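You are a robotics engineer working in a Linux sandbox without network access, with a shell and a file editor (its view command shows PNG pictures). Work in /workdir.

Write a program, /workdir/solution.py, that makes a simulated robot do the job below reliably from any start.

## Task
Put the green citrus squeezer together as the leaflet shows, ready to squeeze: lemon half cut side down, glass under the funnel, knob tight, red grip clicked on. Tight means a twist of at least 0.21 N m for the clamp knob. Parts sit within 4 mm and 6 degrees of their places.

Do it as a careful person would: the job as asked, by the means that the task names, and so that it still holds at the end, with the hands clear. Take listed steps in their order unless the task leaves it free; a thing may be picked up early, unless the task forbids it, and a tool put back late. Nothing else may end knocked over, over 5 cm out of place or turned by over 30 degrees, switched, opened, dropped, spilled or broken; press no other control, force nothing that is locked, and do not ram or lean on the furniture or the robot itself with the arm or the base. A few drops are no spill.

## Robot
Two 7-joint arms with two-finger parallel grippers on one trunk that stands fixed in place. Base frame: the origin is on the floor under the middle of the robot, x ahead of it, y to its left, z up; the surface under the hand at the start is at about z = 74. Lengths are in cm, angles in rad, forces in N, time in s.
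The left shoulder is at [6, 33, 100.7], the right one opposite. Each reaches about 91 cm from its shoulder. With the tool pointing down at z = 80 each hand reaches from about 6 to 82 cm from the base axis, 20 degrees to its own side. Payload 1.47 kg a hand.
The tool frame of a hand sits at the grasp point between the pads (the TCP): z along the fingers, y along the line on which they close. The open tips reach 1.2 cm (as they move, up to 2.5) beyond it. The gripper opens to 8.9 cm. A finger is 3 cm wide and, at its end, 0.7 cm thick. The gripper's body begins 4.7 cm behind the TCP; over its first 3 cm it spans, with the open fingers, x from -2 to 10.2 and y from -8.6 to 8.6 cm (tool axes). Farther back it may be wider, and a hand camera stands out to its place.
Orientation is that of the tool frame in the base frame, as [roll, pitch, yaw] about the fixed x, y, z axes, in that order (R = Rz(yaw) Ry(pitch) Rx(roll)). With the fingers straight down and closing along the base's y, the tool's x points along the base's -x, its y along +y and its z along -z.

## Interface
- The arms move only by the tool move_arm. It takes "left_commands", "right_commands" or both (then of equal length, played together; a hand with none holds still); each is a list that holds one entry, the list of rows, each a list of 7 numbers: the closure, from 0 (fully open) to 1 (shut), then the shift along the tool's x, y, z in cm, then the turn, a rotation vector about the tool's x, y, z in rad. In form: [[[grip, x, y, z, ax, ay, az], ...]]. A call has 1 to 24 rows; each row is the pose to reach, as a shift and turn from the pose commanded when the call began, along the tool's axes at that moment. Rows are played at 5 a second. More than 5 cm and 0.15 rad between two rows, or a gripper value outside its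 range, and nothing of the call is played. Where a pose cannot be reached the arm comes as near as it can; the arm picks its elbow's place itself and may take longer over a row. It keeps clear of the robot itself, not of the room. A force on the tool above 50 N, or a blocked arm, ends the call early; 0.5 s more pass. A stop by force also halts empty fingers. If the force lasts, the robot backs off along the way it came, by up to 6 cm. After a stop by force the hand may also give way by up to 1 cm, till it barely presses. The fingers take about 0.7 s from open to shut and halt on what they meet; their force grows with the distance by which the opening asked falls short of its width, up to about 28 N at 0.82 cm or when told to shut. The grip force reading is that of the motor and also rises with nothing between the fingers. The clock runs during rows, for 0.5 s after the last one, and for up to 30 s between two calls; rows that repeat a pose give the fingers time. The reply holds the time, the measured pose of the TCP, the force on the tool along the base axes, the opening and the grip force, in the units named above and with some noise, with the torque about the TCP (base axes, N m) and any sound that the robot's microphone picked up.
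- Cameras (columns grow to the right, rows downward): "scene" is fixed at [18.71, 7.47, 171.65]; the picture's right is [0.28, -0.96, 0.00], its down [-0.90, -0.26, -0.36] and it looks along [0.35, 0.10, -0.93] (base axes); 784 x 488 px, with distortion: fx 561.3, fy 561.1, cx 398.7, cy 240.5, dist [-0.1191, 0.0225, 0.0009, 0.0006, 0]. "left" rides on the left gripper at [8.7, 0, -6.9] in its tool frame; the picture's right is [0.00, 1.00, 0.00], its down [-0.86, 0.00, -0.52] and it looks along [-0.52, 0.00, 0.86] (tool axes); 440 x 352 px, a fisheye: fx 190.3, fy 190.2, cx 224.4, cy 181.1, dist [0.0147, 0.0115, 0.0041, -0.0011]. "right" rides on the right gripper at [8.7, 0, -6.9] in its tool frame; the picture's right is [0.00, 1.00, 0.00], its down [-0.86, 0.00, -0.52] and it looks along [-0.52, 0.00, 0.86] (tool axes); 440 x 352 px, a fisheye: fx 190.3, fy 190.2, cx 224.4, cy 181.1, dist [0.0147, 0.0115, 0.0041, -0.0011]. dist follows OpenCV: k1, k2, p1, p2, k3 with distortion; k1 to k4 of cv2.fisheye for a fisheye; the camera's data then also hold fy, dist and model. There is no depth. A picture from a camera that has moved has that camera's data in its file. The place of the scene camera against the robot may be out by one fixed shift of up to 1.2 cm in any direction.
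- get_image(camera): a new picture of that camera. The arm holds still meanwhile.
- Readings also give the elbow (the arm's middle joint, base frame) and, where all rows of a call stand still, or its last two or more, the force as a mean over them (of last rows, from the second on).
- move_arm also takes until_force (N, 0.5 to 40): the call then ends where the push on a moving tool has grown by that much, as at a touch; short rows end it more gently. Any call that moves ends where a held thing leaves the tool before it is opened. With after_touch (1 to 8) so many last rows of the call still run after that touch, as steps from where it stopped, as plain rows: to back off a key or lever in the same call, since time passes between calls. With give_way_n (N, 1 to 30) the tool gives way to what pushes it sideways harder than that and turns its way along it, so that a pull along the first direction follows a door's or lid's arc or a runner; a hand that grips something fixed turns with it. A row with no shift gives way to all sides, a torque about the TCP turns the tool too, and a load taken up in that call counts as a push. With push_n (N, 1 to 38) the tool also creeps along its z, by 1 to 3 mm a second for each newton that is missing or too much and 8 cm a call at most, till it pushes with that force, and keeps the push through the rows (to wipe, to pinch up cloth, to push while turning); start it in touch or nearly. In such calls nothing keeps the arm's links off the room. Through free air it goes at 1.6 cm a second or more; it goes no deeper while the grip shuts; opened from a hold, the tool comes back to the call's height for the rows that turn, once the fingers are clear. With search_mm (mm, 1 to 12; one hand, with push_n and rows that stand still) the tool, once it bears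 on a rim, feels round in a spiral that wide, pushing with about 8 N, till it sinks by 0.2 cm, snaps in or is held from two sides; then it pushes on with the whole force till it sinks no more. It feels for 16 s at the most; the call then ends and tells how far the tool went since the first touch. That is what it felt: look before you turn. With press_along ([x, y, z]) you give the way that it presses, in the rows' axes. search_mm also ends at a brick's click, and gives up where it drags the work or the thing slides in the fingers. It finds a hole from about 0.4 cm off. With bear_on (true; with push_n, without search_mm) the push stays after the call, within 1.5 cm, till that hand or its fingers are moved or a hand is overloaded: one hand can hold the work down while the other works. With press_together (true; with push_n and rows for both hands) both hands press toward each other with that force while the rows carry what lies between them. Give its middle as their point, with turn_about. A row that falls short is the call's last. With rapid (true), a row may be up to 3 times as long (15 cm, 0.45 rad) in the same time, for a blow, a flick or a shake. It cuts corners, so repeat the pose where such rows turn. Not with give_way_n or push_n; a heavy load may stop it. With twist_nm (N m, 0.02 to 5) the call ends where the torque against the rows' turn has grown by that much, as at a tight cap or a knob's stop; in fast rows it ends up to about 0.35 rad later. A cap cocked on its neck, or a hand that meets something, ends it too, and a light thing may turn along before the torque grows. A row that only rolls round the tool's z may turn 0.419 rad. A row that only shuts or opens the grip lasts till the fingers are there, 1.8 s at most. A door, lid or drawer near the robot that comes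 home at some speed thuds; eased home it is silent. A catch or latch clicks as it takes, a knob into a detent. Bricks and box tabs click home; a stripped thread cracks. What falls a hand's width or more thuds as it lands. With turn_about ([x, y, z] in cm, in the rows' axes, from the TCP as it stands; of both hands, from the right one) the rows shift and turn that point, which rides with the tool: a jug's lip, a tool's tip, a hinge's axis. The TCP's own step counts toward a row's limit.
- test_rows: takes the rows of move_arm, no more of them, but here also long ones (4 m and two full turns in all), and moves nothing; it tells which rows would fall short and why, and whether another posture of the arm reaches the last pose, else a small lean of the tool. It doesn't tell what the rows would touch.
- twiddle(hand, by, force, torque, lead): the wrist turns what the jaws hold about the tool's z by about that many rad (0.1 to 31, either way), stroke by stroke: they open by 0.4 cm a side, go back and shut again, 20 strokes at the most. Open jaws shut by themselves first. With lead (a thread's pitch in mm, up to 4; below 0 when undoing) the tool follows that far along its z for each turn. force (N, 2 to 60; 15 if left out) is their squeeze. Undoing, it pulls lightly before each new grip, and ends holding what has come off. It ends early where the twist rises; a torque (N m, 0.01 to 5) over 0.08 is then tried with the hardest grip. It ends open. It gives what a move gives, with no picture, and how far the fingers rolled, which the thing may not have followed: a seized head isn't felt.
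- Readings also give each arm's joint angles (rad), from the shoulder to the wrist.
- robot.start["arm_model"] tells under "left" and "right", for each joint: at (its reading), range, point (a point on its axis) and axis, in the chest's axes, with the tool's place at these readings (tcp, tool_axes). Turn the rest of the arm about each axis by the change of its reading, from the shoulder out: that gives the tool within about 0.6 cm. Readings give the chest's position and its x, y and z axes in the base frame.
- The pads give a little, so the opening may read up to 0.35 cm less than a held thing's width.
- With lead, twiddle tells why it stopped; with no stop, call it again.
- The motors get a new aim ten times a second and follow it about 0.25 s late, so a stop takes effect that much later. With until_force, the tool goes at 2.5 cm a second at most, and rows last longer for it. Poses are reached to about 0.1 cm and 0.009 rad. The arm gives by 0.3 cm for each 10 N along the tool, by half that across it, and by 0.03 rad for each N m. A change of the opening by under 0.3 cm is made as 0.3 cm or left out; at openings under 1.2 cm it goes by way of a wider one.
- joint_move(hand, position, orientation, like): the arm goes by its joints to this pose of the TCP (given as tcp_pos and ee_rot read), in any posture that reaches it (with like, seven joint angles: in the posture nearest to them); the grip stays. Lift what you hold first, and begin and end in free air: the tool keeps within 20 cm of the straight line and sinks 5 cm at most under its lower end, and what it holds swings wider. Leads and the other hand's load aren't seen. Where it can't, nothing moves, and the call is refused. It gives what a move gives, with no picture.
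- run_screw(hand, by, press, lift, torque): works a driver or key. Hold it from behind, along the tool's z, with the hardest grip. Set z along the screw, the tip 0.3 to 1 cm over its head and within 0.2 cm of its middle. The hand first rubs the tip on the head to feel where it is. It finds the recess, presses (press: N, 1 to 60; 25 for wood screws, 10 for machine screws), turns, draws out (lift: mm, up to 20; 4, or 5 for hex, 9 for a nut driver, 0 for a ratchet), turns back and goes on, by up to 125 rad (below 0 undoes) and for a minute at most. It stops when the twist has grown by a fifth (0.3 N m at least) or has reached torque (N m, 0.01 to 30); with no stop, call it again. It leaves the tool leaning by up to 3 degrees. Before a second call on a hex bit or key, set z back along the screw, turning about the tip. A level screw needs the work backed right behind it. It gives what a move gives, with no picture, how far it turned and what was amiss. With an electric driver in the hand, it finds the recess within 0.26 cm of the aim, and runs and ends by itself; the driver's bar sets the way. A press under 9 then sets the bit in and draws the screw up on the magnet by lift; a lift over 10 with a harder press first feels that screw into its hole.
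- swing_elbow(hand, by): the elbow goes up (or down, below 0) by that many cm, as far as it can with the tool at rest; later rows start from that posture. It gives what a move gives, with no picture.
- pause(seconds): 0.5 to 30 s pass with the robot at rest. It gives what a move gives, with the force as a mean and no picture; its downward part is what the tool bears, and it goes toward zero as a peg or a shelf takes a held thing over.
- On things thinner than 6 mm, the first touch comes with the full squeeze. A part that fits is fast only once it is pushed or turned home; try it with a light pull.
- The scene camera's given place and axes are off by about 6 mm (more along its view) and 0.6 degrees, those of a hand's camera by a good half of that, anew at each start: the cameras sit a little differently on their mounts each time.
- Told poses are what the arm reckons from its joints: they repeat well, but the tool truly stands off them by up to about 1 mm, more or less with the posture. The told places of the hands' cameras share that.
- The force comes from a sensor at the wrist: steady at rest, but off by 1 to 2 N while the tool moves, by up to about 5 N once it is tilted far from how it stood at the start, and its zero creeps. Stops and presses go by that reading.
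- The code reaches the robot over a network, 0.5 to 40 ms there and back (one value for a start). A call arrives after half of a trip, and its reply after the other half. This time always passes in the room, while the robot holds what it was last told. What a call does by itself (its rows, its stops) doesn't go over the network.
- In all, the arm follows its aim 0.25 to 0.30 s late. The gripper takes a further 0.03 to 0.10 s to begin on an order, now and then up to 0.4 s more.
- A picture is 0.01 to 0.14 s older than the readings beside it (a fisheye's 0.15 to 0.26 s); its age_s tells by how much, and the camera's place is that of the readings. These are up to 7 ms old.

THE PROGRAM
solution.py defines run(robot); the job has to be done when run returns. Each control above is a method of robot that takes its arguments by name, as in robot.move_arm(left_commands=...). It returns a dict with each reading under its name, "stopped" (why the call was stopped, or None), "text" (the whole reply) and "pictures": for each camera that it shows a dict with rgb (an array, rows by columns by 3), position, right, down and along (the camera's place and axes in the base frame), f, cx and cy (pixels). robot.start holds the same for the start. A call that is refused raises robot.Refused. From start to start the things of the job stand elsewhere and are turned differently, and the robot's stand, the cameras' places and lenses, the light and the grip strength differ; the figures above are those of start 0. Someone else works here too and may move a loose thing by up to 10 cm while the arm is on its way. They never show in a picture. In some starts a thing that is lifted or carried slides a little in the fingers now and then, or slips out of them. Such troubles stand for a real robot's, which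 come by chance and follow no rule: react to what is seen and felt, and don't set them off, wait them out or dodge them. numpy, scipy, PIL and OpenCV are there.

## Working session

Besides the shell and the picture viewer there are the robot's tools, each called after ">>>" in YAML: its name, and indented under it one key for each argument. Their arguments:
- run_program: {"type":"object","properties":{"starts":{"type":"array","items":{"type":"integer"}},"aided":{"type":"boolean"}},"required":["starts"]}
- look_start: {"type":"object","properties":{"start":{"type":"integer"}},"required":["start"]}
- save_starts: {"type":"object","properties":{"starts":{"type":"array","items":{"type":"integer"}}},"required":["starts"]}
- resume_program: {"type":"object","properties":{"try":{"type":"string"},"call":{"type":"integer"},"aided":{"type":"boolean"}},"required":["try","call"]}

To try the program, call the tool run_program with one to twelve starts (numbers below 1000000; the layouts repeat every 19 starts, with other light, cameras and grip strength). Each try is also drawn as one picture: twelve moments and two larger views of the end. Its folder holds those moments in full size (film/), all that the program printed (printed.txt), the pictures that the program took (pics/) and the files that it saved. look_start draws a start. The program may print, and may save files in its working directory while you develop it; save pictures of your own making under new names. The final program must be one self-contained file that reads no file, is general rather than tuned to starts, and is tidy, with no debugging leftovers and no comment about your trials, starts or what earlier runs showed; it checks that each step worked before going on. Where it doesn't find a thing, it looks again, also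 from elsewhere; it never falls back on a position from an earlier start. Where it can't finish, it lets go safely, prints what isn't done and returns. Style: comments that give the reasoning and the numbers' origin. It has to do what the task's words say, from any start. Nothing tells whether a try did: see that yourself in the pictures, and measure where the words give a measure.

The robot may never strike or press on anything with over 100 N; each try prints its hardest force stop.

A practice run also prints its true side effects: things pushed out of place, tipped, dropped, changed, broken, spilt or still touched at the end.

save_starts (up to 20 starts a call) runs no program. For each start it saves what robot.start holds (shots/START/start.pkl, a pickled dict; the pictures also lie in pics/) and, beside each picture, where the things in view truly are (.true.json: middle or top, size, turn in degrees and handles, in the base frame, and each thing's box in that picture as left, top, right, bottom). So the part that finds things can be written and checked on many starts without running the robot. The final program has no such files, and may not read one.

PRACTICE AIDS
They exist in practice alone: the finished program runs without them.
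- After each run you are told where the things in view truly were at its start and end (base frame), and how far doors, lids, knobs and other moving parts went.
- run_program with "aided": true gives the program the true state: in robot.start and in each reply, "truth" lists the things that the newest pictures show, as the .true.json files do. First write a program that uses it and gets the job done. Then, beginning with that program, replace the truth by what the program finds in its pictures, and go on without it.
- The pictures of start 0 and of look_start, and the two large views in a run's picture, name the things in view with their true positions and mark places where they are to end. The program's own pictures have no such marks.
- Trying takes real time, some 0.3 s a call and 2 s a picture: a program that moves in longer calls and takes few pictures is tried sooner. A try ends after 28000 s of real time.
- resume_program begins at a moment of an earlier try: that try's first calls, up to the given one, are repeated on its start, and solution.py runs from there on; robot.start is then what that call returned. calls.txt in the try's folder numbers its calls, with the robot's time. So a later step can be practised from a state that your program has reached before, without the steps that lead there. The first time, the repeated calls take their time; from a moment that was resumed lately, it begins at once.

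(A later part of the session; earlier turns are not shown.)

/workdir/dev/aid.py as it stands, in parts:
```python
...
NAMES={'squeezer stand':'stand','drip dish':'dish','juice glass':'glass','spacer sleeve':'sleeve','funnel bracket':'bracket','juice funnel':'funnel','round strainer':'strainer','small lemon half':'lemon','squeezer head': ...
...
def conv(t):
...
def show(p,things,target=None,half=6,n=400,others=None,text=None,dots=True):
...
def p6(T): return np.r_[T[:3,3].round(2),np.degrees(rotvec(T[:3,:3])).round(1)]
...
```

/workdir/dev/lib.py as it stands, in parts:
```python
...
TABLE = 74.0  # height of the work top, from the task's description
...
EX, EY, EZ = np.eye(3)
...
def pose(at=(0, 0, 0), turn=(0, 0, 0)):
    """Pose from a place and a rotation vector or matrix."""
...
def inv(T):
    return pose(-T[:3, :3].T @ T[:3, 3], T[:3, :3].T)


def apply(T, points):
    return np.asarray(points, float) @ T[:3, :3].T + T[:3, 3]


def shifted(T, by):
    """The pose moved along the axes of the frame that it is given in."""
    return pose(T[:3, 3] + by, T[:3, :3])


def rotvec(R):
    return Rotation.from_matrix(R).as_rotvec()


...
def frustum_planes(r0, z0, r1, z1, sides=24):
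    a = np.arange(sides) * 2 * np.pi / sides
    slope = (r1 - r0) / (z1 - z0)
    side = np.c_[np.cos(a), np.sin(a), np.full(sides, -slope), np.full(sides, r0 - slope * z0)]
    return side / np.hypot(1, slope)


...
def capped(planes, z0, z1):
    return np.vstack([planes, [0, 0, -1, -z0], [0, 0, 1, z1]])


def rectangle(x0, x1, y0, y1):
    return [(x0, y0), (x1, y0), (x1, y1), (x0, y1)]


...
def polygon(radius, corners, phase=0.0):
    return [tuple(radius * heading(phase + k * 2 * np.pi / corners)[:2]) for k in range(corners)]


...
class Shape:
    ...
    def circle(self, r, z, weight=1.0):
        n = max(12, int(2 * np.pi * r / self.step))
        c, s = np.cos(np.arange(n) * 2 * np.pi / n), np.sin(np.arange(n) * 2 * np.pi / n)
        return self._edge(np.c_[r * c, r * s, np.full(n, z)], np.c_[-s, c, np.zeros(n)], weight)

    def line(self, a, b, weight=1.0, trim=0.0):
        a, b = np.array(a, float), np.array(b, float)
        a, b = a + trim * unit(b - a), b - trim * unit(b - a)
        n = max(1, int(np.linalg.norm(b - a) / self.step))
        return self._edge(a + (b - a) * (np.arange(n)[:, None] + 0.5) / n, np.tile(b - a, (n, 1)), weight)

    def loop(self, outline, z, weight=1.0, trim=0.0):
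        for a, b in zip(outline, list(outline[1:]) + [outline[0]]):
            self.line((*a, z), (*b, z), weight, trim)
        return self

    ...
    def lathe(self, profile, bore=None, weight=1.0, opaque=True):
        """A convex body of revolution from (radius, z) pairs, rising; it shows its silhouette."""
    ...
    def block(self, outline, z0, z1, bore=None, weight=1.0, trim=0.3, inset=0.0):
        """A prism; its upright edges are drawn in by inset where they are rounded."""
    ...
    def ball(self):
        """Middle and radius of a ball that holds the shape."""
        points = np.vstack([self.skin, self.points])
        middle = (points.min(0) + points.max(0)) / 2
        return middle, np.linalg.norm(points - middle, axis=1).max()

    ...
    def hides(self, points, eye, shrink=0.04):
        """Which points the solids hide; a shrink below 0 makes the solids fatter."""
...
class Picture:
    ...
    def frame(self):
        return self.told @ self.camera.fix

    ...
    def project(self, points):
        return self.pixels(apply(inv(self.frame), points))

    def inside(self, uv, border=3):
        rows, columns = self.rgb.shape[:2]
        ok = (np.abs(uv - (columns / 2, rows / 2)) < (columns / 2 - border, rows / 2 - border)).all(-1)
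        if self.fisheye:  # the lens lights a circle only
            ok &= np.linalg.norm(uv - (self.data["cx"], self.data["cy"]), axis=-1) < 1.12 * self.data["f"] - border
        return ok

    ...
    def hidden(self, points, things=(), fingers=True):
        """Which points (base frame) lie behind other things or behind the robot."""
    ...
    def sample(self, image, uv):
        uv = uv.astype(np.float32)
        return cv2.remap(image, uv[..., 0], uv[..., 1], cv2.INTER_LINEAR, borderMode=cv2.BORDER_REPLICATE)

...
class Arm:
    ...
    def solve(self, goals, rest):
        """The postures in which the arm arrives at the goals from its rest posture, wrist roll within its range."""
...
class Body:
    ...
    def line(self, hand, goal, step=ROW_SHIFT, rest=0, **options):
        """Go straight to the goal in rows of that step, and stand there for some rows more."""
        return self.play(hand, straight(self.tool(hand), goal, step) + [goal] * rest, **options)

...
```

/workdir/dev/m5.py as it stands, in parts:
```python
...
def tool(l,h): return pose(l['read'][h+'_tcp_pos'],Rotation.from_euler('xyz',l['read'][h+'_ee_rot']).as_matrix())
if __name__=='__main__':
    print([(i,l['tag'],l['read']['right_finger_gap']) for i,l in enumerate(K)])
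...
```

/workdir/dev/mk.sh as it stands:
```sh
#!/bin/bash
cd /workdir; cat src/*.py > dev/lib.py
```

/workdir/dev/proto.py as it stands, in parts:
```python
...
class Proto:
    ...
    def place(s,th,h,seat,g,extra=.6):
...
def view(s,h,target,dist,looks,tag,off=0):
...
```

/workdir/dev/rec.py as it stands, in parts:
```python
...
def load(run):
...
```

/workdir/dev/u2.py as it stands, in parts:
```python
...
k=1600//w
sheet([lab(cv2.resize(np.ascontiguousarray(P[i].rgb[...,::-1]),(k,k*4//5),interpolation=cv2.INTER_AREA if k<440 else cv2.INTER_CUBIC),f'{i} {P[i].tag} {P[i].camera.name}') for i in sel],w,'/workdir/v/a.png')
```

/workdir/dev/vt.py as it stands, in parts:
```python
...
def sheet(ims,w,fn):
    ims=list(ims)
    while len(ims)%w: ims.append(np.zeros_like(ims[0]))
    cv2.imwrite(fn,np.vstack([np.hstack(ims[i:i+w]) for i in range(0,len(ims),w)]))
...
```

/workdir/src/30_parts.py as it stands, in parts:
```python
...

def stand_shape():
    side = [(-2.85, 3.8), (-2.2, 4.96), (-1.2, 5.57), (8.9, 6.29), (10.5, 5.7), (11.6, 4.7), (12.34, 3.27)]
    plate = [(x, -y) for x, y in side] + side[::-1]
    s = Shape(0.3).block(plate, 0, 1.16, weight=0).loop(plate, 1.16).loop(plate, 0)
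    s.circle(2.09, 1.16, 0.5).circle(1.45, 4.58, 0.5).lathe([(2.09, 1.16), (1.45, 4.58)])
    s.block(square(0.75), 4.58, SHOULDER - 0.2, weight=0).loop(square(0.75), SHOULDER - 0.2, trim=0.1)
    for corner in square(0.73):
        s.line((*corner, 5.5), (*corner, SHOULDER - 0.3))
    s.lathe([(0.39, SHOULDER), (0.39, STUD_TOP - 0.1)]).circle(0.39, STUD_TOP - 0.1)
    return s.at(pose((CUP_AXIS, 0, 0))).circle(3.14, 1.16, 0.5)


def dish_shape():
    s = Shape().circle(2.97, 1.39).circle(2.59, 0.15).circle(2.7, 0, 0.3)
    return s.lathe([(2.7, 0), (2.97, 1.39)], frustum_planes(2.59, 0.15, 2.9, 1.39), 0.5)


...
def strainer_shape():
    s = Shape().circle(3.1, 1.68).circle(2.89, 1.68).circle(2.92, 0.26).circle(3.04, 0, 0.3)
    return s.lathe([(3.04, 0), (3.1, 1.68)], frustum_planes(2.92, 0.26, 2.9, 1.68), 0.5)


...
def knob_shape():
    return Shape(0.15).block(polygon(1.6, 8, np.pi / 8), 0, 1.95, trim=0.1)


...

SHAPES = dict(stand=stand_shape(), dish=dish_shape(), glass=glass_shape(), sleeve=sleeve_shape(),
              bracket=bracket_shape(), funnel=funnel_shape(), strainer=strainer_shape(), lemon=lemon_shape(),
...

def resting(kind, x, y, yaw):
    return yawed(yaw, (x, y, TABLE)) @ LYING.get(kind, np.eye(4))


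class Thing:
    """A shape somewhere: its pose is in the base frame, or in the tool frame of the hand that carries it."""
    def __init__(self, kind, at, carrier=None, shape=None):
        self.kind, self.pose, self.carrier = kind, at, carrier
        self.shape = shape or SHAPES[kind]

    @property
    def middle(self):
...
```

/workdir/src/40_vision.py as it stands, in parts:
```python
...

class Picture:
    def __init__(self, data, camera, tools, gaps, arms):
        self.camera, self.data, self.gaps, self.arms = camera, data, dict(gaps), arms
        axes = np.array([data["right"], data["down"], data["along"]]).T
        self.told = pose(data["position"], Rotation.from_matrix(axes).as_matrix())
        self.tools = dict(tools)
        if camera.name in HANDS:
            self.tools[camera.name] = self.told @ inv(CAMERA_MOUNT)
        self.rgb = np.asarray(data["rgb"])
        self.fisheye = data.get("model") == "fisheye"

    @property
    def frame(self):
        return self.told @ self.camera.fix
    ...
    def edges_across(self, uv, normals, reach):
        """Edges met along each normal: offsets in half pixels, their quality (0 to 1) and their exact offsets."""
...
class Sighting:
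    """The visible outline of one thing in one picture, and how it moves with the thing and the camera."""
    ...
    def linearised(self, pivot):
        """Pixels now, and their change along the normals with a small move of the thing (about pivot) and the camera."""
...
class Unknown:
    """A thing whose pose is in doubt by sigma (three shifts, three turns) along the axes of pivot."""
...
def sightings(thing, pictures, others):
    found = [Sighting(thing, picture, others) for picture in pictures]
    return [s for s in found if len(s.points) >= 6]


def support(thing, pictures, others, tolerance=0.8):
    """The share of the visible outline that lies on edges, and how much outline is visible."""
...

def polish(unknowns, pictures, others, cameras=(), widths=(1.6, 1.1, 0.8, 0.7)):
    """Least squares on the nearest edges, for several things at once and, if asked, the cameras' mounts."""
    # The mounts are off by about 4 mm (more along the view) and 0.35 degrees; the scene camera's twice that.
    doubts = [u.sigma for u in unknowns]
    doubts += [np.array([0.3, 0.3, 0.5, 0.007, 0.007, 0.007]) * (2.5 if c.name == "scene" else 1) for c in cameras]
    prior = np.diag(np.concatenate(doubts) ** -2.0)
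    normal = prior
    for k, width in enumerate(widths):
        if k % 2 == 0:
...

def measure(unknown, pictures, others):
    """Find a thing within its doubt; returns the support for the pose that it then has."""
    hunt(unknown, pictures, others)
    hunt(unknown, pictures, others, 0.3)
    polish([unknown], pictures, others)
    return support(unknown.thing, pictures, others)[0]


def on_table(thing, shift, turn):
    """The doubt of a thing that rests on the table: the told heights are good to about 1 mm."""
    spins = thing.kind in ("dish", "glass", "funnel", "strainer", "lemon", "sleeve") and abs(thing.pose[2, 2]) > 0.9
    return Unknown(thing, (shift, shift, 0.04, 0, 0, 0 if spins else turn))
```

```bash
cd /workdir/dev; ls ../runs | grep -E '^02[123]' | tr '\n' ' '; cat >> rec.py <<'E'
SURVEY=['021_start0','021_start1']+[f'022_start{s}' for s in range(21,33)]+[f'023_start{s}' for s in range(33,38)]
E
cat > u4.py <<'E'
from rec import *
CELL=.25
XS,YS=np.arange(26,96,CELL),np.arange(-52,72,CELL)
G=np.stack(np.meshgrid(XS,YS,indexing='ij'),-1); G=np.concatenate([G,np.full(G.shape[:2]+(1,),74.)],-1)
def clutter(p):
    uv=p.project(G); ok=p.inside(uv,6)
    co=G[::4,::4]; hid=p.hidden(co.reshape(-1,3)).reshape(co.shape[:2])
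    ok&=~ndimage.binary_dilation(hid,iterations=1).repeat(4,0).repeat(4,1)
    d=G-p.frame[:3,3]; r=np.linalg.norm(d,axis=-1); res=p.data['f']/r*(-d[...,2]/r)
    ok&=res>2.2
    sm,dx,dy=p.slopes
    rgb=p.sample(sm,uv); L=np.log(rgb+10); F=np.stack([L.mean(2),L[...,0]-L[...,1],L[...,1]-L[...,2]],-1)
    grad=p.sample(np.sqrt((dx*dx+dy*dy).mean(2)),uv)/(rgb.mean(2)+10)
    core=ok&(abs(G[...,0]-57)<18)&(abs(G[...,1]-8)<40)
    ref=np.median(F[core],0); g0=np.median(grad[core])
    w0=ok&(abs(F-ref)<(.45,.04,.06)).all(2)&(cv2.blur(grad,(5,5))<2*g0)
    w=w0
    for k in range(3):
        W=w.astype(np.float32)[...,None]; s=2.0/CELL
        bg=(cv2.GaussianBlur(F*W,(0,0),s)+.002*ref)/(cv2.GaussianBlur(W,(0,0),s)[...,None]+.002)
        D=cv2.GaussianBlur(F,(0,0),.8)-bg; w=w0&(abs(D)<(.08,.02,.03)).all(2)
    return rgb,ok,D,grad/g0,g0,D[w].std(0)
if __name__=='__main__':
    b,P=load(SURVEY[int(sys.argv[1])]); rows=[]
    for i in eval(sys.argv[2]):
        t=time.time(); rgb,ok,D,g,g0,sd=clutter(P[i]); print(i,g0,sd,time.time()-t)
        a=rgb[...,::-1]*(.4+.6*ok[...,None]); bb=128+D*(300,1500,1500); c=np.repeat((g*30)[...,None],3,2)
        rows+=[np.clip(x*ok[...,None] if k else x,0,255).astype(np.uint8)[::-1,::-1].copy() for k,x in enumerate((a,bb,c))]
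    sheet(rows,3,'/workdir/v/a.png')
E
python u4.py 1 '[0,1,2,4]'
```

```text
021_start0 021_start1 022_start21 022_start22 022_start23 022_start24 022_start25 022_start26 022_start27 022_start28 022_start29 022_start30 022_start31 022_start32 023_start33 023_start34 023_start35 023_start36 023_start37 0 0.01022393 [0.017 0.003 0.004] 0.12614154815673828
1 0.012059345 [0.019 0.004 0.005] 0.09512996673583984
2 0.0131469425 [0.021 0.004 0.005] 0.09241437911987305
4 0.0098231025 [0.015 0.003 0.003] 0.09323787689208984
```

View /workdir/v/a.png

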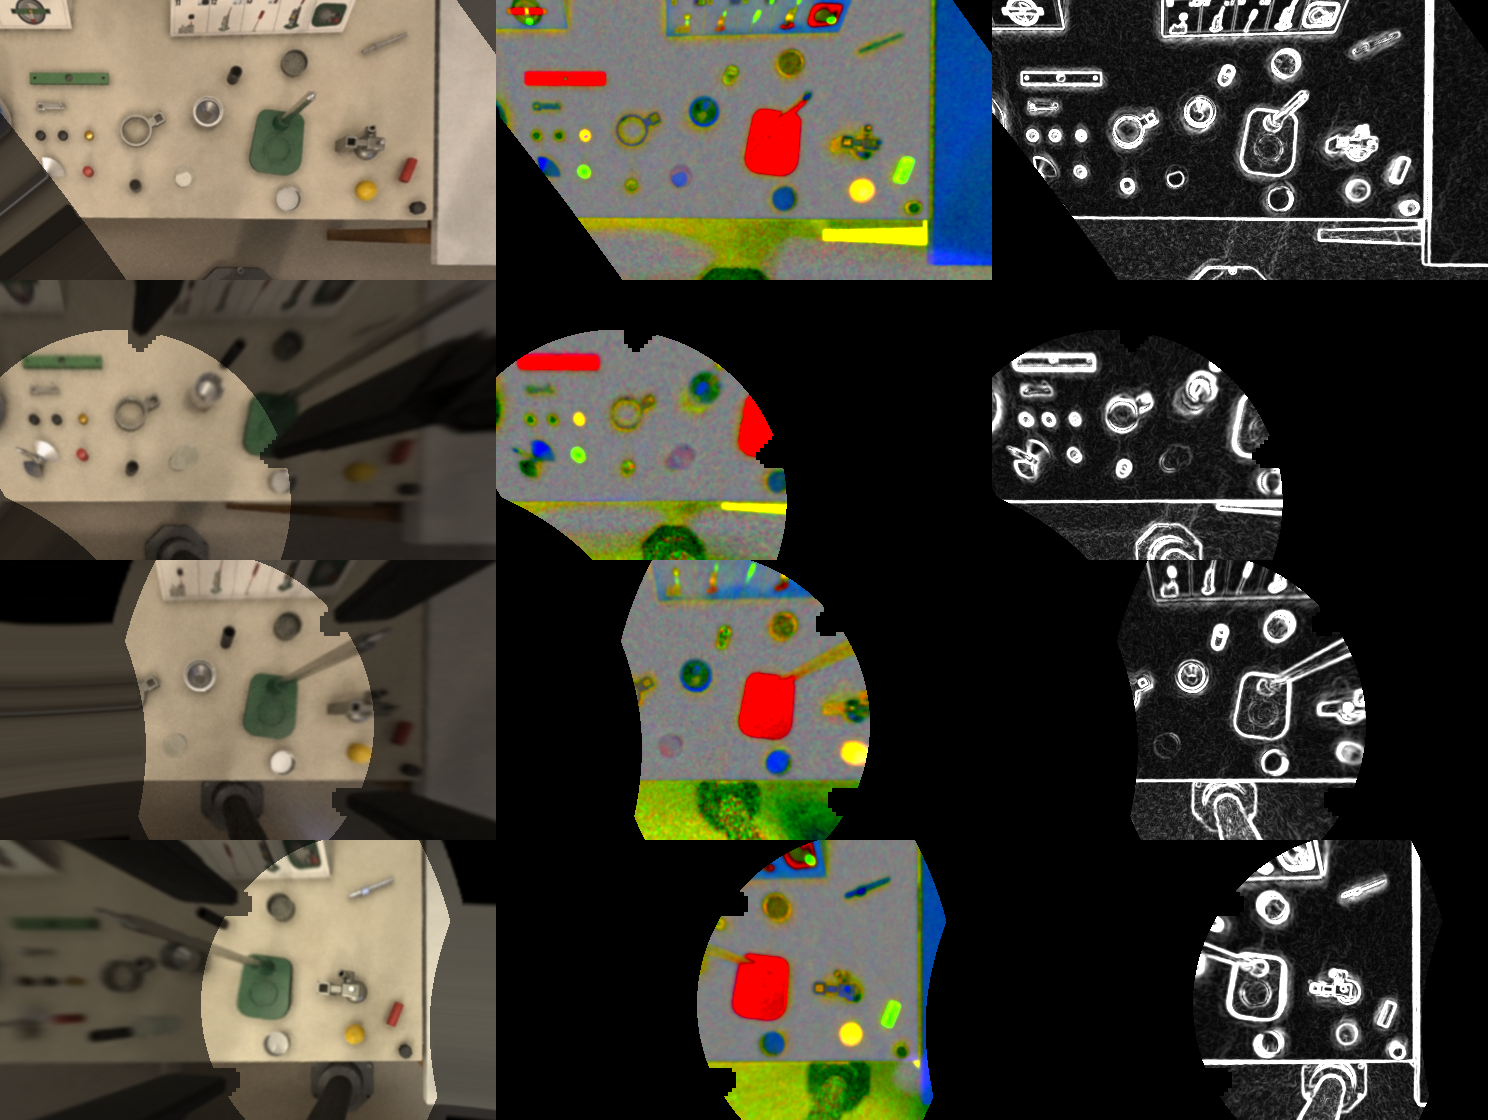

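```bash
cd /workdir; python - <<'E'
import re
p='src/30_parts.py'; s=open(p).read()
s=s.replace("frustum_planes(2.59, 0.15, 2.9, 1.39), 0.5)","capped(frustum_planes(2.59, 0.15, 2.9, 1.39), 0.15, 2), 0.5)")
s=s.replace("frustum_planes(2.92, 0.26, 2.9, 1.68), 0.5)","capped(frustum_planes(2.92, 0.26, 2.9, 1.68), 0.26, 2), 0.5)")
s=s.replace("polygon(1.6, 8, np.pi / 8)","polygon(1.66, 8, np.pi / 8)")
open(p,'w').write(s)
E
cat > src/45_top.py <<'E'


# ---------------------------------------------------------------- finding
# A picture is laid out on the table's plane. The table is plain, so whatever
# differs from it there is a thing, and a shape's silhouette tells which.

CELL = 0.25
GRID = np.stack(np.meshgrid(np.arange(24, 100, CELL), np.arange(-56, 76, CELL), TABLE, indexing="ij"), -1)[:, :, 0]


def cell_of(point):
    return np.rint((np.asarray(point)[..., :2] - GRID[0, 0, :2]) / CELL).astype(int)


def grown(mask, cm):
    """The mask made wider by so many cm, or narrower below 0."""
    n = 2 * int(round(abs(cm) / CELL)) + 1
    change = cv2.dilate if cm > 0 else cv2.erode
    return change(mask.astype(np.uint8), cv2.getStructuringElement(cv2.MORPH_ELLIPSE, (n, n))) > 0


def cut(image, corner, size):
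    """A window of a map, with zeros beyond the map's border."""
    move = np.float32([[1, 0, -corner[1]], [0, 1, -corner[0]]])
    return cv2.warpAffine(image, move, (int(size[1]), int(size[0])), flags=cv2.INTER_NEAREST)


class TopView:
    def __init__(self, picture):
        self.picture, self.eye = picture, picture.frame[:3, 3]
        uv, coarse = picture.project(GRID), GRID[::4, ::4]
        covered = picture.hidden(coarse.reshape(-1, 3), [t for t in picture.loads]).reshape(coarse.shape[:2])
        # Pixels per cm along the line of sight, where they are fewest.
        self.sharpness = picture.data["f"] * (self.eye[2] - TABLE) / ((GRID - self.eye) ** 2).sum(2)
        self.seen = picture.inside(uv, 6) & (self.sharpness > 2.2) & ~grown(covered.repeat(4, 0).repeat(4, 1), 1)
        smooth, dx, dy = picture.slopes
        rgb = picture.sample(smooth, uv) + 10
        r, g, b = np.log(rgb).transpose(2, 0, 1)
        colour = np.dstack([(r + g + b) / 3, r - g, g - b])
        rough = cv2.blur(picture.sample(np.sqrt((dx * dx + dy * dy).mean(2)), uv) / rgb.mean(2), (3, 3))
        # The table's colour is what most of the middle has; its light and shade are then followed place by place.
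        middle = self.seen & (np.abs(GRID[..., :2] - (58, 8)) < (18, 40)).all(2)
        middle = middle if middle.any() else np.ones_like(middle)
        plain = rough < 2.2 * np.percentile(rough[middle], 35)
        usual = np.median(colour[middle & plain], 0)
        likely = bare = self.seen & plain & (np.abs(colour - usual) < (0.6, 0.04, 0.06)).all(2)
        for _ in range(3):
            weight = bare.astype(np.float32)[..., None]
            table = cv2.GaussianBlur(colour * weight, (0, 0), 8) + 0.002 * usual
            table /= cv2.GaussianBlur(weight, (0, 0), 8)[..., None] + 0.002
            self.contrast = cv2.GaussianBlur(colour, (0, 0), 0.8) - table
            bare = likely & (np.abs(self.contrast) < (0.08, 0.02, 0.03)).all(2)
        self.noise = self.contrast[bare].std(0) if bare.any() else np.ones(3)
        self.bare = bare
        self.rough = rough / np.percentile(rough[middle], 35)

    def silhouette(self, shape, at, rim=0.0):
        """The corner cell of a window round the shape, and the cells in it that the shape covers."""
        points = apply(at, shape.beads)
        reach = (self.eye[2] - TABLE) / np.maximum(self.eye[2] - points[:, 2:], 0.2 * (self.eye[2] - TABLE))
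        cells = cell_of(self.eye + (points - self.eye) * reach)
        border = int((1.2 + rim) / CELL)
        corner = np.clip(cells.min(0) - border, 0, np.array(GRID.shape[:2]) - 1)
        end = np.maximum(cells.max(0) + border, corner + 1)
        window, back = GRID[corner[0]:end[0], corner[1]:end[1]], inv(at)
        mask = shape.hides(apply(back, window.reshape(-1, 3)), apply(back, self.eye), 0)
        return corner, mask.reshape(window.shape[:2])
E
python - <<'E'
p='/workdir/src/40_vision.py'; s=open(p).read()
s=s.replace('''        self.rgb = np.asarray(data["rgb"])''','''        self.rgb, self.loads = np.asarray(data["rgb"]), []''')
open(p,'w').write(s)
E
dev/mk.sh; cd dev; cat > u5.py <<'E'
from rec import *
from collections import defaultdict
S=defaultdict(list); N=[]
for run in SURVEY:
    b,P=load(run)
    for p in P:
        if p.tag not in('high','spots') : continue
        v=TopView(p); N.append(v.noise)
        for t in p.truth:
            if t['name'] in NAMES:
                th=conv(t); sh=th.shape
                if th.kind=='glass': sh=Shape().lathe([(1.97,0),(2.6,5.6)])
                c,m=v.silhouette(sh,th.pose); m=grown(m,-.25); sl=np.s_[c[0]:c[0]+m.shape[0],c[1]:c[1]+m.shape[1]]
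                if m.any() and v.seen[sl][m].all():
                    S[th.kind].append(np.r_[np.median(v.contrast[sl][m],0),np.median(v.rough[sl][m])])
                    ring=grown(m,1.5)&~grown(m,.9)
                    if v.seen[sl][ring].all() and ring.any(): S['by '+th.kind].append(np.r_[np.median(v.contrast[sl][ring],0),np.median(v.rough[sl][ring])])
print(np.percentile(N,(5,50,95,100),axis=0))
for k in sorted(S): print(f'{k:12}',len(S[k]),*[np.percentile(np.array(S[k])[:,j],(2,50,98)).round(3 if j in(1,2) else 2) for j in range(4)])
E
time python u5.py
```

```text
[[0.012 0.002 0.002]
 [0.017 0.003 0.003]
 [0.024 0.004 0.005]
 [0.03  0.008 0.006]]
bracket      83 [-0.7  -0.44 -0.11] [-0.04  -0.018  0.01 ] [-0.037 -0.017  0.016] [ 8.73 15.04 30.8 ]
by bracket   74 [-0.2  -0.11 -0.05] [-0.002  0.     0.008] [-0.006  0.001  0.006] [2.12 3.24 5.47]
by dish      115 [-0.22 -0.09 -0.04] [-0.003  0.     0.006] [-0.006  0.002  0.009] [1.86 3.74 8.89]
by funnel    83 [-0.16 -0.06 -0.02] [-0.002  0.     0.003] [-0.004  0.     0.005] [1.35 2.17 6.81]
by glass     76 [-0.04 -0.01  0.01] [-0.002  0.001  0.004] [-0.002  0.001  0.004] [0.8  1.18 1.91]
by grip      102 [-0.16 -0.07 -0.02] [0.001 0.006 0.014] [-0.004  0.001  0.008] [1.41 3.03 7.91]
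by head      72 [-0.24 -0.07 -0.02] [-0.017  0.     0.007] [-0.059  0.001  0.006] [1.25 2.39 8.1 ]
by knob      114 [-0.14 -0.06 -0.02] [-0.004  0.001  0.015] [-0.006  0.001  0.008] [1.37 3.05 8.  ]
by lemon     105 [-0.13 -0.06 -0.02] [0.001 0.004 0.01 ] [0.002 0.009 0.019] [1.45 2.81 6.06]
by rod       86 [-0.17 -0.08 -0.02] [-0.002  0.001  0.006] [-0.007  0.002  0.007] [1.91 3.73 8.32]
by sleeve    207 [-0.18 -0.07 -0.02] [-0.003  0.     0.013] [-0.003  0.001  0.008] [1.36 2.38 5.46]
by stand     10 [-0.11 -0.07 -0.06] [-0.002 -0.001  0.002] [-0.002  0.001  0.005] [2.  3.  4.9]
by strainer  106 [-0.19 -0.1  -0.03] [-0.002  0.001  0.005] [-0.003  0.002  0.009] [1.72 3.39 8.56]
dish         122 [-0.48 -0.1   0.4 ] [-0.084 -0.035 -0.025] [-0.131 -0.083 -0.07 ] [ 1.67  5.08 17.36]
funnel       95 [-0.56 -0.4  -0.21] [-0.054 -0.032 -0.021] [-0.1   -0.082 -0.06 ] [ 6.2  11.73 21.46]
glass        87 [-0.18 -0.07  0.06] [-0.046 -0.025 -0.012] [-0.022 -0.008 -0.   ] [1.15 1.86 3.82]
grip         110 [-0.83 -0.6  -0.44] [0.509 0.643 0.76 ] [-0.022  0.001  0.023] [ 6.07 10.32 23.51]
head         78 [-0.68 -0.52 -0.32] [-0.051 -0.025 -0.009] [-0.049 -0.026  0.002] [ 6.98 12.55 23.89]
knob         121 [-1.07 -0.91 -0.74] [-0.031 -0.015  0.02 ] [-0.095 -0.062 -0.018] [ 6.5  17.71 46.67]
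lemon        119 [-0.6  -0.43 -0.16] [0.023 0.138 0.152] [0.521 1.045 1.239] [ 2.99  6.67 13.51]
rod          92 [-0.34 -0.15  0.02] [-0.048 -0.025 -0.004] [-0.129 -0.064 -0.011] [ 5.09 13.35 27.74]
sleeve       223 [-1.38 -1.21 -0.78] [-0.012 -0.002  0.029] [-0.058 -0.022  0.012] [ 8.5  20.93 57.22]
stand        10 [-0.74 -0.59 -0.48] [-0.304 -0.263 -0.186] [0.036 0.071 0.092] [2.56 3.63 4.79]
strainer     113 [-0.78 -0.49 -0.13] [-0.055 -0.032 -0.015] [-0.048 -0.033 -0.009] [ 3.91 10.68 23.98]
real	0m52.011s
user	1m39.037s
sys	0m0.900s
```

```bash
cd /workdir; python - <<'E'
p='src/30_parts.py'; s=open(p).read()
s=s.replace('''def stand_shape():
    side = [(-2.85, 3.8), (-2.2, 4.96), (-1.2, 5.57), (8.9, 6.29), (10.5, 5.7), (11.6, 4.7), (12.34, 3.27)]
    plate = [(x, -y) for x, y in side] + side[::-1]
    s = Shape(0.3).block(plate, 0, 1.16, weight=0).loop(plate, 1.16).loop(plate, 0)
    s.circle(2.09, 1.16, 0.5).circle(1.45, 4.58, 0.5).lathe([(2.09, 1.16), (1.45, 4.58)])
''','''def base_shape():
    side = [(-2.85, 3.8), (-2.2, 4.96), (-1.2, 5.57), (8.9, 6.29), (10.5, 5.7), (11.6, 4.7), (12.34, 3.27)]
    plate = [(x, -y) for x, y in side] + side[::-1]
    s = Shape(0.3).block(plate, 0, 1.16, weight=0).loop(plate, 1.16).loop(plate, 0)
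    return s.circle(2.09, 1.16, 0.5).circle(1.45, 4.58, 0.5).lathe([(2.09, 1.16), (1.45, 4.58)])


def stand_shape():
    s = base_shape()
''')
s=s.replace('''SHAPES = dict(stand=''','''def leaflet_shape():
    """A board on its lower front edge, leaning back along x."""
    s = Shape(0.8, 1.0).at(pose(turn=EY * np.radians(22)))
    corners = [(0, -21, 0), (0, 21, 0), (0, 21, 28.5), (0, -21, 28.5)]
    for a, b in zip(corners, corners[1:] + corners[:1]):
        s.line(a, b)
    return s.block(rectangle(-0.4, 0.6, -21.4, 21.4), 0, 28.9, weight=0)


SHAPES = dict(leaflet=leaflet_shape(), stand=''')
s=s.replace('''def resting(kind, x, y, yaw):''','''# What shows against the table: each part's colour, and its silhouette where that isn't its whole shape.
PAINT = dict(stand="green", glass="clear", sleeve="black", knob="black", lemon="yellow", grip="red")
SILHOUETTES = dict(SHAPES, stand=base_shape(), glass=Shape().lathe([(1.97, 0), (2.6, 5.62)]))
ROUND_KINDS = ("dish", "glass", "sleeve", "funnel", "strainer", "lemon")


def resting(kind, x, y, yaw):''')
s=s.replace('''        self.shape = shape or SHAPES[kind]
''','''        self.shape = shape or SHAPES[kind]
        self.since = 0  # pictures with a lower number show it elsewhere
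''')
open(p,'w').write(s)

p='src/40_vision.py'; s=open(p).read()
s=s.replace('''class Picture:
    def __init__(self, data, camera, tools, gaps, arms):
''','''class Picture:
    taken = 0

    def __init__(self, data, camera, tools, gaps, arms):
        self.number = Picture.taken = Picture.taken + 1
''')
s=s.replace('''    found = [Sighting(thing, picture, others) for picture in pictures]
''','''    found = [Sighting(thing, picture, others) for picture in pictures if picture.number >= thing.since]
''')
a=s.index('def polish('); b=s.index('def measure(')
s=s[:a]+'''def nearest_edges(sighting, uv, width):
    """Offsets to the edges that lie within about width pixels of the outline, and how much each counts."""
    _, quality, exact = sighting.picture.edges_across(uv, sighting.normals, 2 * width)
    liking = quality * np.exp(-0.5 * (exact / width) ** 2)
    return exact[np.arange(len(uv)), liking.argmax(1)], sighting.weights * liking.max(1)


def own_fit(sighting, uv, width):
    """Offsets to where the outline was found in this picture alone; far-off finds count less."""
    offset = ((sighting.uv - uv) * sighting.normals).sum(1)
    return offset, sighting.weights / (1 + np.mean(offset ** 2) / width ** 2) ** 2


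def adjust(unknowns, cameras, seen, match, width):
    """One least-squares step for several things at once and for the cameras' mounts; returns their covariance."""
    # The mounts are off by about 4 mm (more along the view) and 0.35 degrees; the scene camera's twice that.
    doubts = [u.sigma for u in unknowns]
    doubts += [np.array([0.3, 0.3, 0.5, 0.007, 0.007, 0.007]) * (2.5 if c.name == "scene" else 1) for c in cameras]
    state = [u.x for u in unknowns] + [np.r_[c.fix[:3, 3], rotvec(c.fix[:3, :3])] for c in cameras]
    normal = np.diag(np.concatenate(doubts) ** -2.0)
    pull = -normal @ np.concatenate(state)
    for i, s in seen:
        uv, rate, by_camera = s.linearised(unknowns[i].moved_pivot)
        offset, weight = match(s, uv, width)
        columns = np.arange(6 * i, 6 * i + 6)
        if s.picture.camera in cameras:
            j = 6 * (len(unknowns) + cameras.index(s.picture.camera))
            columns, rate = np.r_[columns, j:j + 6], np.c_[rate, by_camera]
        normal[np.ix_(columns, columns)] += rate.T @ (rate * weight[:, None])
        pull[columns] += rate.T @ (weight * offset)
    step = np.linalg.solve(normal, pull).reshape(-1, 6)
    for u, by in zip(unknowns, step):
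        u.move(by)
    for camera, by in zip(cameras, step[len(unknowns):]):
        camera.fix = camera.fix @ pose(by[:3], by[3:])
    return np.linalg.inv(normal)


def polish(unknowns, pictures, others, cameras=(), widths=(1.6, 1.1, 0.8, 0.7)):
    for k, width in enumerate(widths):
        if k % 2 == 0:
            seen = [(i, s) for i, u in enumerate(unknowns) for s in sightings(u.thing, pictures, others)]
        covariance = adjust(unknowns, cameras, seen, nearest_edges, width)
    return covariance


def calibrate(unknowns, pictures, others, cameras, doubt):
    """Find each outline in each picture by itself, then move things and mounts until all the finds agree."""
    seen = []
    for (i, u), picture in product(enumerate(unknowns), pictures):
        kept = u.thing.pose
        free = Unknown(u.thing, (doubt, doubt, doubt, 0.015, 0.015, 0.03))
        if sightings(u.thing, [picture], others) and measure(free, [picture], others) > 0.4:
            seen += [(i, s) for s in sightings(u.thing, [picture], others)]
        u.thing.pose = kept
    for width in (12, 6, 3, 2, 1.2, 0.8):
        adjust(unknowns, cameras, seen, own_fit, width)
    polish(unknowns, pictures, others, cameras, (1.3, 1.1, 0.9, 0.8, 0.7, 0.7))


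'''+s[b:]
s=s.replace('''thing.kind in ("dish", "glass", "funnel", "strainer", "lemon", "sleeve") and''','''thing.kind in ROUND_KINDS and''')
open(p,'w').write(s)

p='src/45_top.py'; s=open(p).read()
a=s.index('        self.noise = self.contrast')
s=s[:a]+'''        self.paints = paints(self.contrast)
        self.paints["odd"] = np.maximum(self.paints["odd"], ramp(rough / np.percentile(rough[middle], 35), 9, 16))
        # The table's edge is a line that parts it from a floor of much the same colour.
        self.table = largest(grown(bare, -0.25))
        self.open = self.seen

    def silhouette(self, shape, at):
        """The corner cell of a window round the shape, and the cells in it that the shape covers."""
        points = apply(at, shape.beads)
        reach = (self.eye[2] - TABLE) / np.maximum(self.eye[2] - points[:, 2:], 0.2 * (self.eye[2] - TABLE))
        cells = cell_of(self.eye + (points - self.eye) * reach)
        corner = np.clip(cells.min(0) - 9, 0, np.array(GRID.shape[:2]) - 1)
        end = np.maximum(cells.max(0) + 9, corner + 1)
        window, back = GRID[corner[0]:end[0], corner[1]:end[1]], inv(at)
        mask = shape.hides(apply(back, window.reshape(-1, 3)), apply(back, self.eye), 0)
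        return corner, mask.reshape(window.shape[:2])

    def explain(self, things):
        """Leave open only what these things don't account for."""
        covered = np.zeros(self.seen.shape, bool)
        for thing in things:
            if thing.carrier is None and thing.kind != "other":
                (i, j), mask = self.silhouette(SILHOUETTES["glass"] if thing.kind == "glass" else thing.shape, thing.pose)
                covered[i:i + mask.shape[0], j:j + mask.shape[1]] |= mask
        self.open = self.seen & ~grown(covered, 0.75)
        return self

    def worth(self, point):
        """How good a view of this place it is."""
        corner = cell_of(point) - 12
        return cut(np.float32(np.minimum(self.sharpness, 9) * self.open), corner, (25, 25)).mean()

    def overlap(self, kind, at, reach):
        """For each shift within reach (cells): the silhouette's cells of the right colour, and all that should be."""
        corner, mask = self.silhouette(SILHOUETTES[kind], at)
        size = np.array(mask.shape) + 2 * reach
        seen = cut(self.open.view(np.uint8), corner - reach, size).astype(np.float32)
        paint = cut(self.paints[PAINT.get(kind, "steel")], corner - reach, size) * seen
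        rim = grown(mask, 1.5) & ~mask

        def total(image, cells):
            return cv2.matchTemplate(image, cells.astype(np.float32), cv2.TM_CCORR)

        # What can't be seen counts a little against the shape, so that it isn't found behind things.
        return total(paint, mask), total(0.2 + 0.8 * seen, mask) + total(paint, rim)


def ramp(values, none, full):
    return np.clip((values - none) / (full - none), 0, 1).astype(np.float32)


def paints(contrast):
    """How well each cell fits each colour. The contrasts are logarithms; shadows darken the table by up to 0.3."""
    light, red, yellow = contrast.transpose(2, 0, 1)
    maps = dict(green=ramp(red, -0.09, -0.16), red=ramp(red, 0.2, 0.36), yellow=ramp(yellow, 0.2, 0.45))
    grey = 1 - np.max(list(maps.values()), 0)
    maps["odd"] = np.max([ramp(light, -0.28, -0.45), ramp(light, 0.08, 0.16), ramp(red, -0.007, -0.016),
                          ramp(yellow, -0.014, -0.03), 1 - grey], 0)
    maps["black"] = grey * ramp(light, -0.5, -0.78)
    maps["steel"] = grey * maps["odd"] * (1 - 0.5 * ramp(light, -0.75, -1.0))
    maps["clear"] = grey * ramp(red, -0.005, -0.013) * ramp(light, -0.45, -0.25) * ramp(yellow, -0.07, -0.04)
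    return maps


def largest(mask):
    labels, count = ndimage.label(mask)
    return labels == 1 + np.bincount(labels.ravel(), minlength=2)[1:].argmax()


def table_top(views):
    """The cells within the outline of the table that these views show."""
    cells = np.argwhere(np.any([v.table for v in views], 0))
    top = np.zeros(GRID.shape[:2], np.uint8)
    return cv2.fillConvexPoly(top, cv2.convexHull(cells[:, ::-1].astype(np.int32)), 1) > 0 if len(cells) else top > 0


class Spot:
    """A patch of the table where something unexplained stands."""

    def __init__(self, cells, colours):
        self.points, self.colours = GRID[cells], colours
        self.middle = (self.points.min(0) + self.points.max(0)) / 2
        self.radius = np.linalg.norm(self.points - self.middle, axis=1).max()
        self.area = len(self.points) * CELL ** 2


def spots(views, top):
    """Patches that most views see covered: seen from elsewhere, a thing covers other table, but the same foot."""
    weights = [np.minimum(v.sharpness, 9) ** 2 * v.open for v in views]
    total = np.sum(weights, 0) + 1e-3
    mean = {name: sum(w * v.paints[name] for w, v in zip(weights, views)) / total for name in views[0].paints}
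    labels, count = ndimage.label(grown(grown(grown((mean["odd"] > 0.55) & top, -0.25), 0.75), -0.5))
    patches = (labels == k for k in range(1, count + 1))
    return [Spot(cells, {name: m[cells].sum() * CELL ** 2 for name, m in mean.items()})
            for cells in patches if cells.sum() * CELL ** 2 > 1.5]


def placings(kind, spot):
    """The ways in which a part may rest with its middle on a spot."""
    count = 1 if kind in ROUND_KINDS else dict(rod=30, grip=10, knob=3).get(kind, 20)
    period = dict(grip=np.pi, knob=np.pi / 4).get(kind, 2 * np.pi)
    for yaw in np.arange(count) * period / count:
        at = resting(kind, 0, 0, yaw)
        yield shifted(at, (spot.middle - apply(at, SILHOUETTES[kind].ball[0])) * (1, 1, 0))


def likeness(kind, at, views, reach):
    """The best overlap (0 to 1) of silhouette and colour within reach cm of the pose, and the pose that has it."""
    cells = int(reach / CELL)
    parts = np.sum([np.array(v.overlap(kind, at, cells)) for v in views], 0)
    score = parts[0] / (parts[1] + 1)
    best = np.unravel_index(score.argmax(), score.shape)
    return float(score[best]), shifted(at, np.r_[(np.array(best) - cells) * CELL, 0])


def fit(kind, spot, views, known):
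    """The part that would explain a spot best, and how well: the overlap of its silhouette times its edges' support."""
    size = SILHOUETTES[kind].ball[1]
    if spot.colours[PAINT.get(kind, "steel")] < 0.15 * size ** 2 or spot.radius < 0.4 * size:
        return 0.0, None
    views = sorted(views, key=lambda v: -v.worth(spot.middle))[:4]
    views = [v for v in views if v.worth(spot.middle) >= 0.5 * views[0].worth(spot.middle)]
    reach = np.clip(spot.radius - size + 2, 1.5, 8)
    rough = sorted((likeness(kind, at, views[:2], reach) for at in placings(kind, spot)), key=lambda r: -r[0])
    found = [(0.0, None)]
    for score, at in rough[:4]:
        if score > max(0.25, 0.88 * rough[0][0]):
            thing = Thing(kind, likeness(kind, at, views, 1)[1])
            edges = measure(on_table(thing, 0.3, 0.1), [v.picture for v in views], known)
            found.append((edges * likeness(kind, thing.pose, views, 0.25)[0], thing))
    return max(found, key=lambda f: f[0])


def find_leaflet(views):
    """The leaflet's foot is a straight line of 42 cm, with table before it and at its ends, and none behind it."""
    seen = np.sum([v.seen for v in views], 0) + 1e-3
    odd = np.float32(np.sum([(2 * v.paints["odd"] - 1) * v.seen for v in views], 0) / seen)
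    x, y = np.meshgrid(np.arange(-40, 41) * CELL, np.arange(-104, 105) * CELL, indexing="ij")
    found = []
    for yaw in np.radians(np.arange(-14, 15, 2)):
        deep, wide = x * np.cos(yaw) + y * np.sin(yaw), np.abs(y * np.cos(yaw) - x * np.sin(yaw))
        pattern = np.where((deep > 0) & (wide < 21), 1, -1) * ((np.abs(deep) < 2) & (wide < 25))
        pattern = np.where((deep > 0) & (wide > 21), 3 * pattern, pattern).astype(np.float32)
        score = cv2.filter2D(odd, -1, pattern, borderType=cv2.BORDER_CONSTANT) / np.abs(pattern).sum()
        best = np.unravel_index(score.argmax(), score.shape)
        found.append((score[best], yaw, *GRID[best][:2]))
    score, yaw, x, y = max(found)
    return Thing("leaflet", resting("leaflet", x, y, yaw)) if score > 0.45 else None
'''
s=s.replace('picture.hidden(coarse.reshape(-1, 3), [t for t in picture.loads])','picture.hidden(coarse.reshape(-1, 3), picture.loads)')
open(p,'w').write(s)
E
dev/mk.sh; cd dev; cat > u6.py <<'E'
from rec import *
for run in SURVEY[eval(sys.argv[1])]:
    b,P=load(run); t0=time.time()
    V=[TopView(p) for p in P[:5] if not(run=='022_start25' and p in P[:2])]
    lf=find_leaflet(V); tl=[t for t in b.truth if 'citrus' in t['name']]
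    out=[run[4:],'leaflet',lf and p6(lf.pose)[[0,1,5]]]
    if lf:
        sc=measure(on_table(lf,.7,.02),[v.picture for v in V],[]); out+=[round(sc,2),p6(lf.pose)[[0,1,5]],tl and (np.round(np.subtract(tl[0]['centre'][:2],lf.pose[:2,3]),1),tl[0]['yaw']+90)]
    known=[lf] if lf else []
    for v in V: v.explain(known)
    S=spots(V,table_top(V)); r=sorted((fit('stand',s,V,known) for s in S),key=lambda f:-f[0])
    tr=conv([t for t in P[4].truth+b.truth if 'stand' in t['name']][0])
    print(*out,len(S),'stand',round(r[0][0],2),round(r[1][0],2),p6(inv(tr.pose)@r[0][1].pose)[[0,1,5]],round(time.time()-t0,1))
E
export OMP_NUM_THREADS=1 OPENBLAS_NUM_THREADS=1; python u6.py 'slice(0,19)'
```

```text
start0 leaflet [75.25 17.    0.  ] 0.0 [75.25 17.    0.  ] (array([10. ,  0.1]), 0.0) 22 stand 0.46 0.03 [ 0.16  0.19 -0.5 ] 2.3
start1 leaflet [86. 10.  0.] 0.0 [86. 10.  0.] (array([8.8, 0.1]), 2.0) 27 stand 0.37 0.05 [-0.33 -0.2  -0.8 ] 2.2
start21 leaflet [40.5 18.5  6. ] 0.0 [40.5 18.5  6. ] (array([44.7,  3.7]), -1.0) 33 stand 0.54 0.03 [ 0.67 -0.06 -0.3 ] 2.0
start22 leaflet [87.25  3.75  0.  ] 0.0 [87.25  3.75  0.  ] (array([10.2, -0.2]), 0.0) 23 stand 0.41 0.05 [ 0.5  -0.23 -0.5 ] 2.5
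start23 leaflet [81.25 11.25 -2.  ] 0.0 [81.25 11.25 -2.  ] (array([9.8, 0.1]), -1.0) 23 stand 0.44 0.03 [ 0.13 -0.01 -0.1 ] 2.4
start24 leaflet [48.5  -1.25 -2.  ] 0.0 [48.5  -1.25 -2.  ] (array([37.8,  4.2]), 3.0) 28 stand 0.15 0.03 [-59.21  -3.23 148.2 ] 2.1Traceback (most recent call last):
  File "/workdir/dev/u6.py", line 13, in <module>
    print(*out,len(S),'stand',round(r[0][0],2),round(r[1][0],2),p6(inv(tr.pose)@r[0][1].pose)[[0,1,5]],round(time.time()-t0,1))
                                                                                ^^^^^^^^^^^^
AttributeError: 'NoneType' object has no attribute 'pose'
```

```bash
cd /workdir/dev; cat > u7.py <<'E'
from rec import *
rows=[]
for k in eval(sys.argv[1]):
    b,P=load(SURVEY[k]); V=[TopView(p) for p in P[:5]]
    f=lambda x: np.clip(x,0,255).astype(np.uint8)[::-1,::-1].copy()
    v=V[0]; rgb=v.picture.sample(v.picture.rgb,v.picture.project(GRID))[...,::-1]
    seen=np.sum([v.seen for v in V],0)+1e-3; odd=np.sum([v.paints['odd']*v.seen for v in V],0)/seen
    rows+=[lab(f(rgb),SURVEY[k]),f(np.dstack([v.paints['odd']*255*v.seen,v.table*120,~v.seen*100])),f(np.dstack([odd*255,odd*255,table_top(V)*120]))]
sheet(rows,3,'/workdir/v/a.png')
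E
python u7.py 2,5,6
```

```text
(no output)
```

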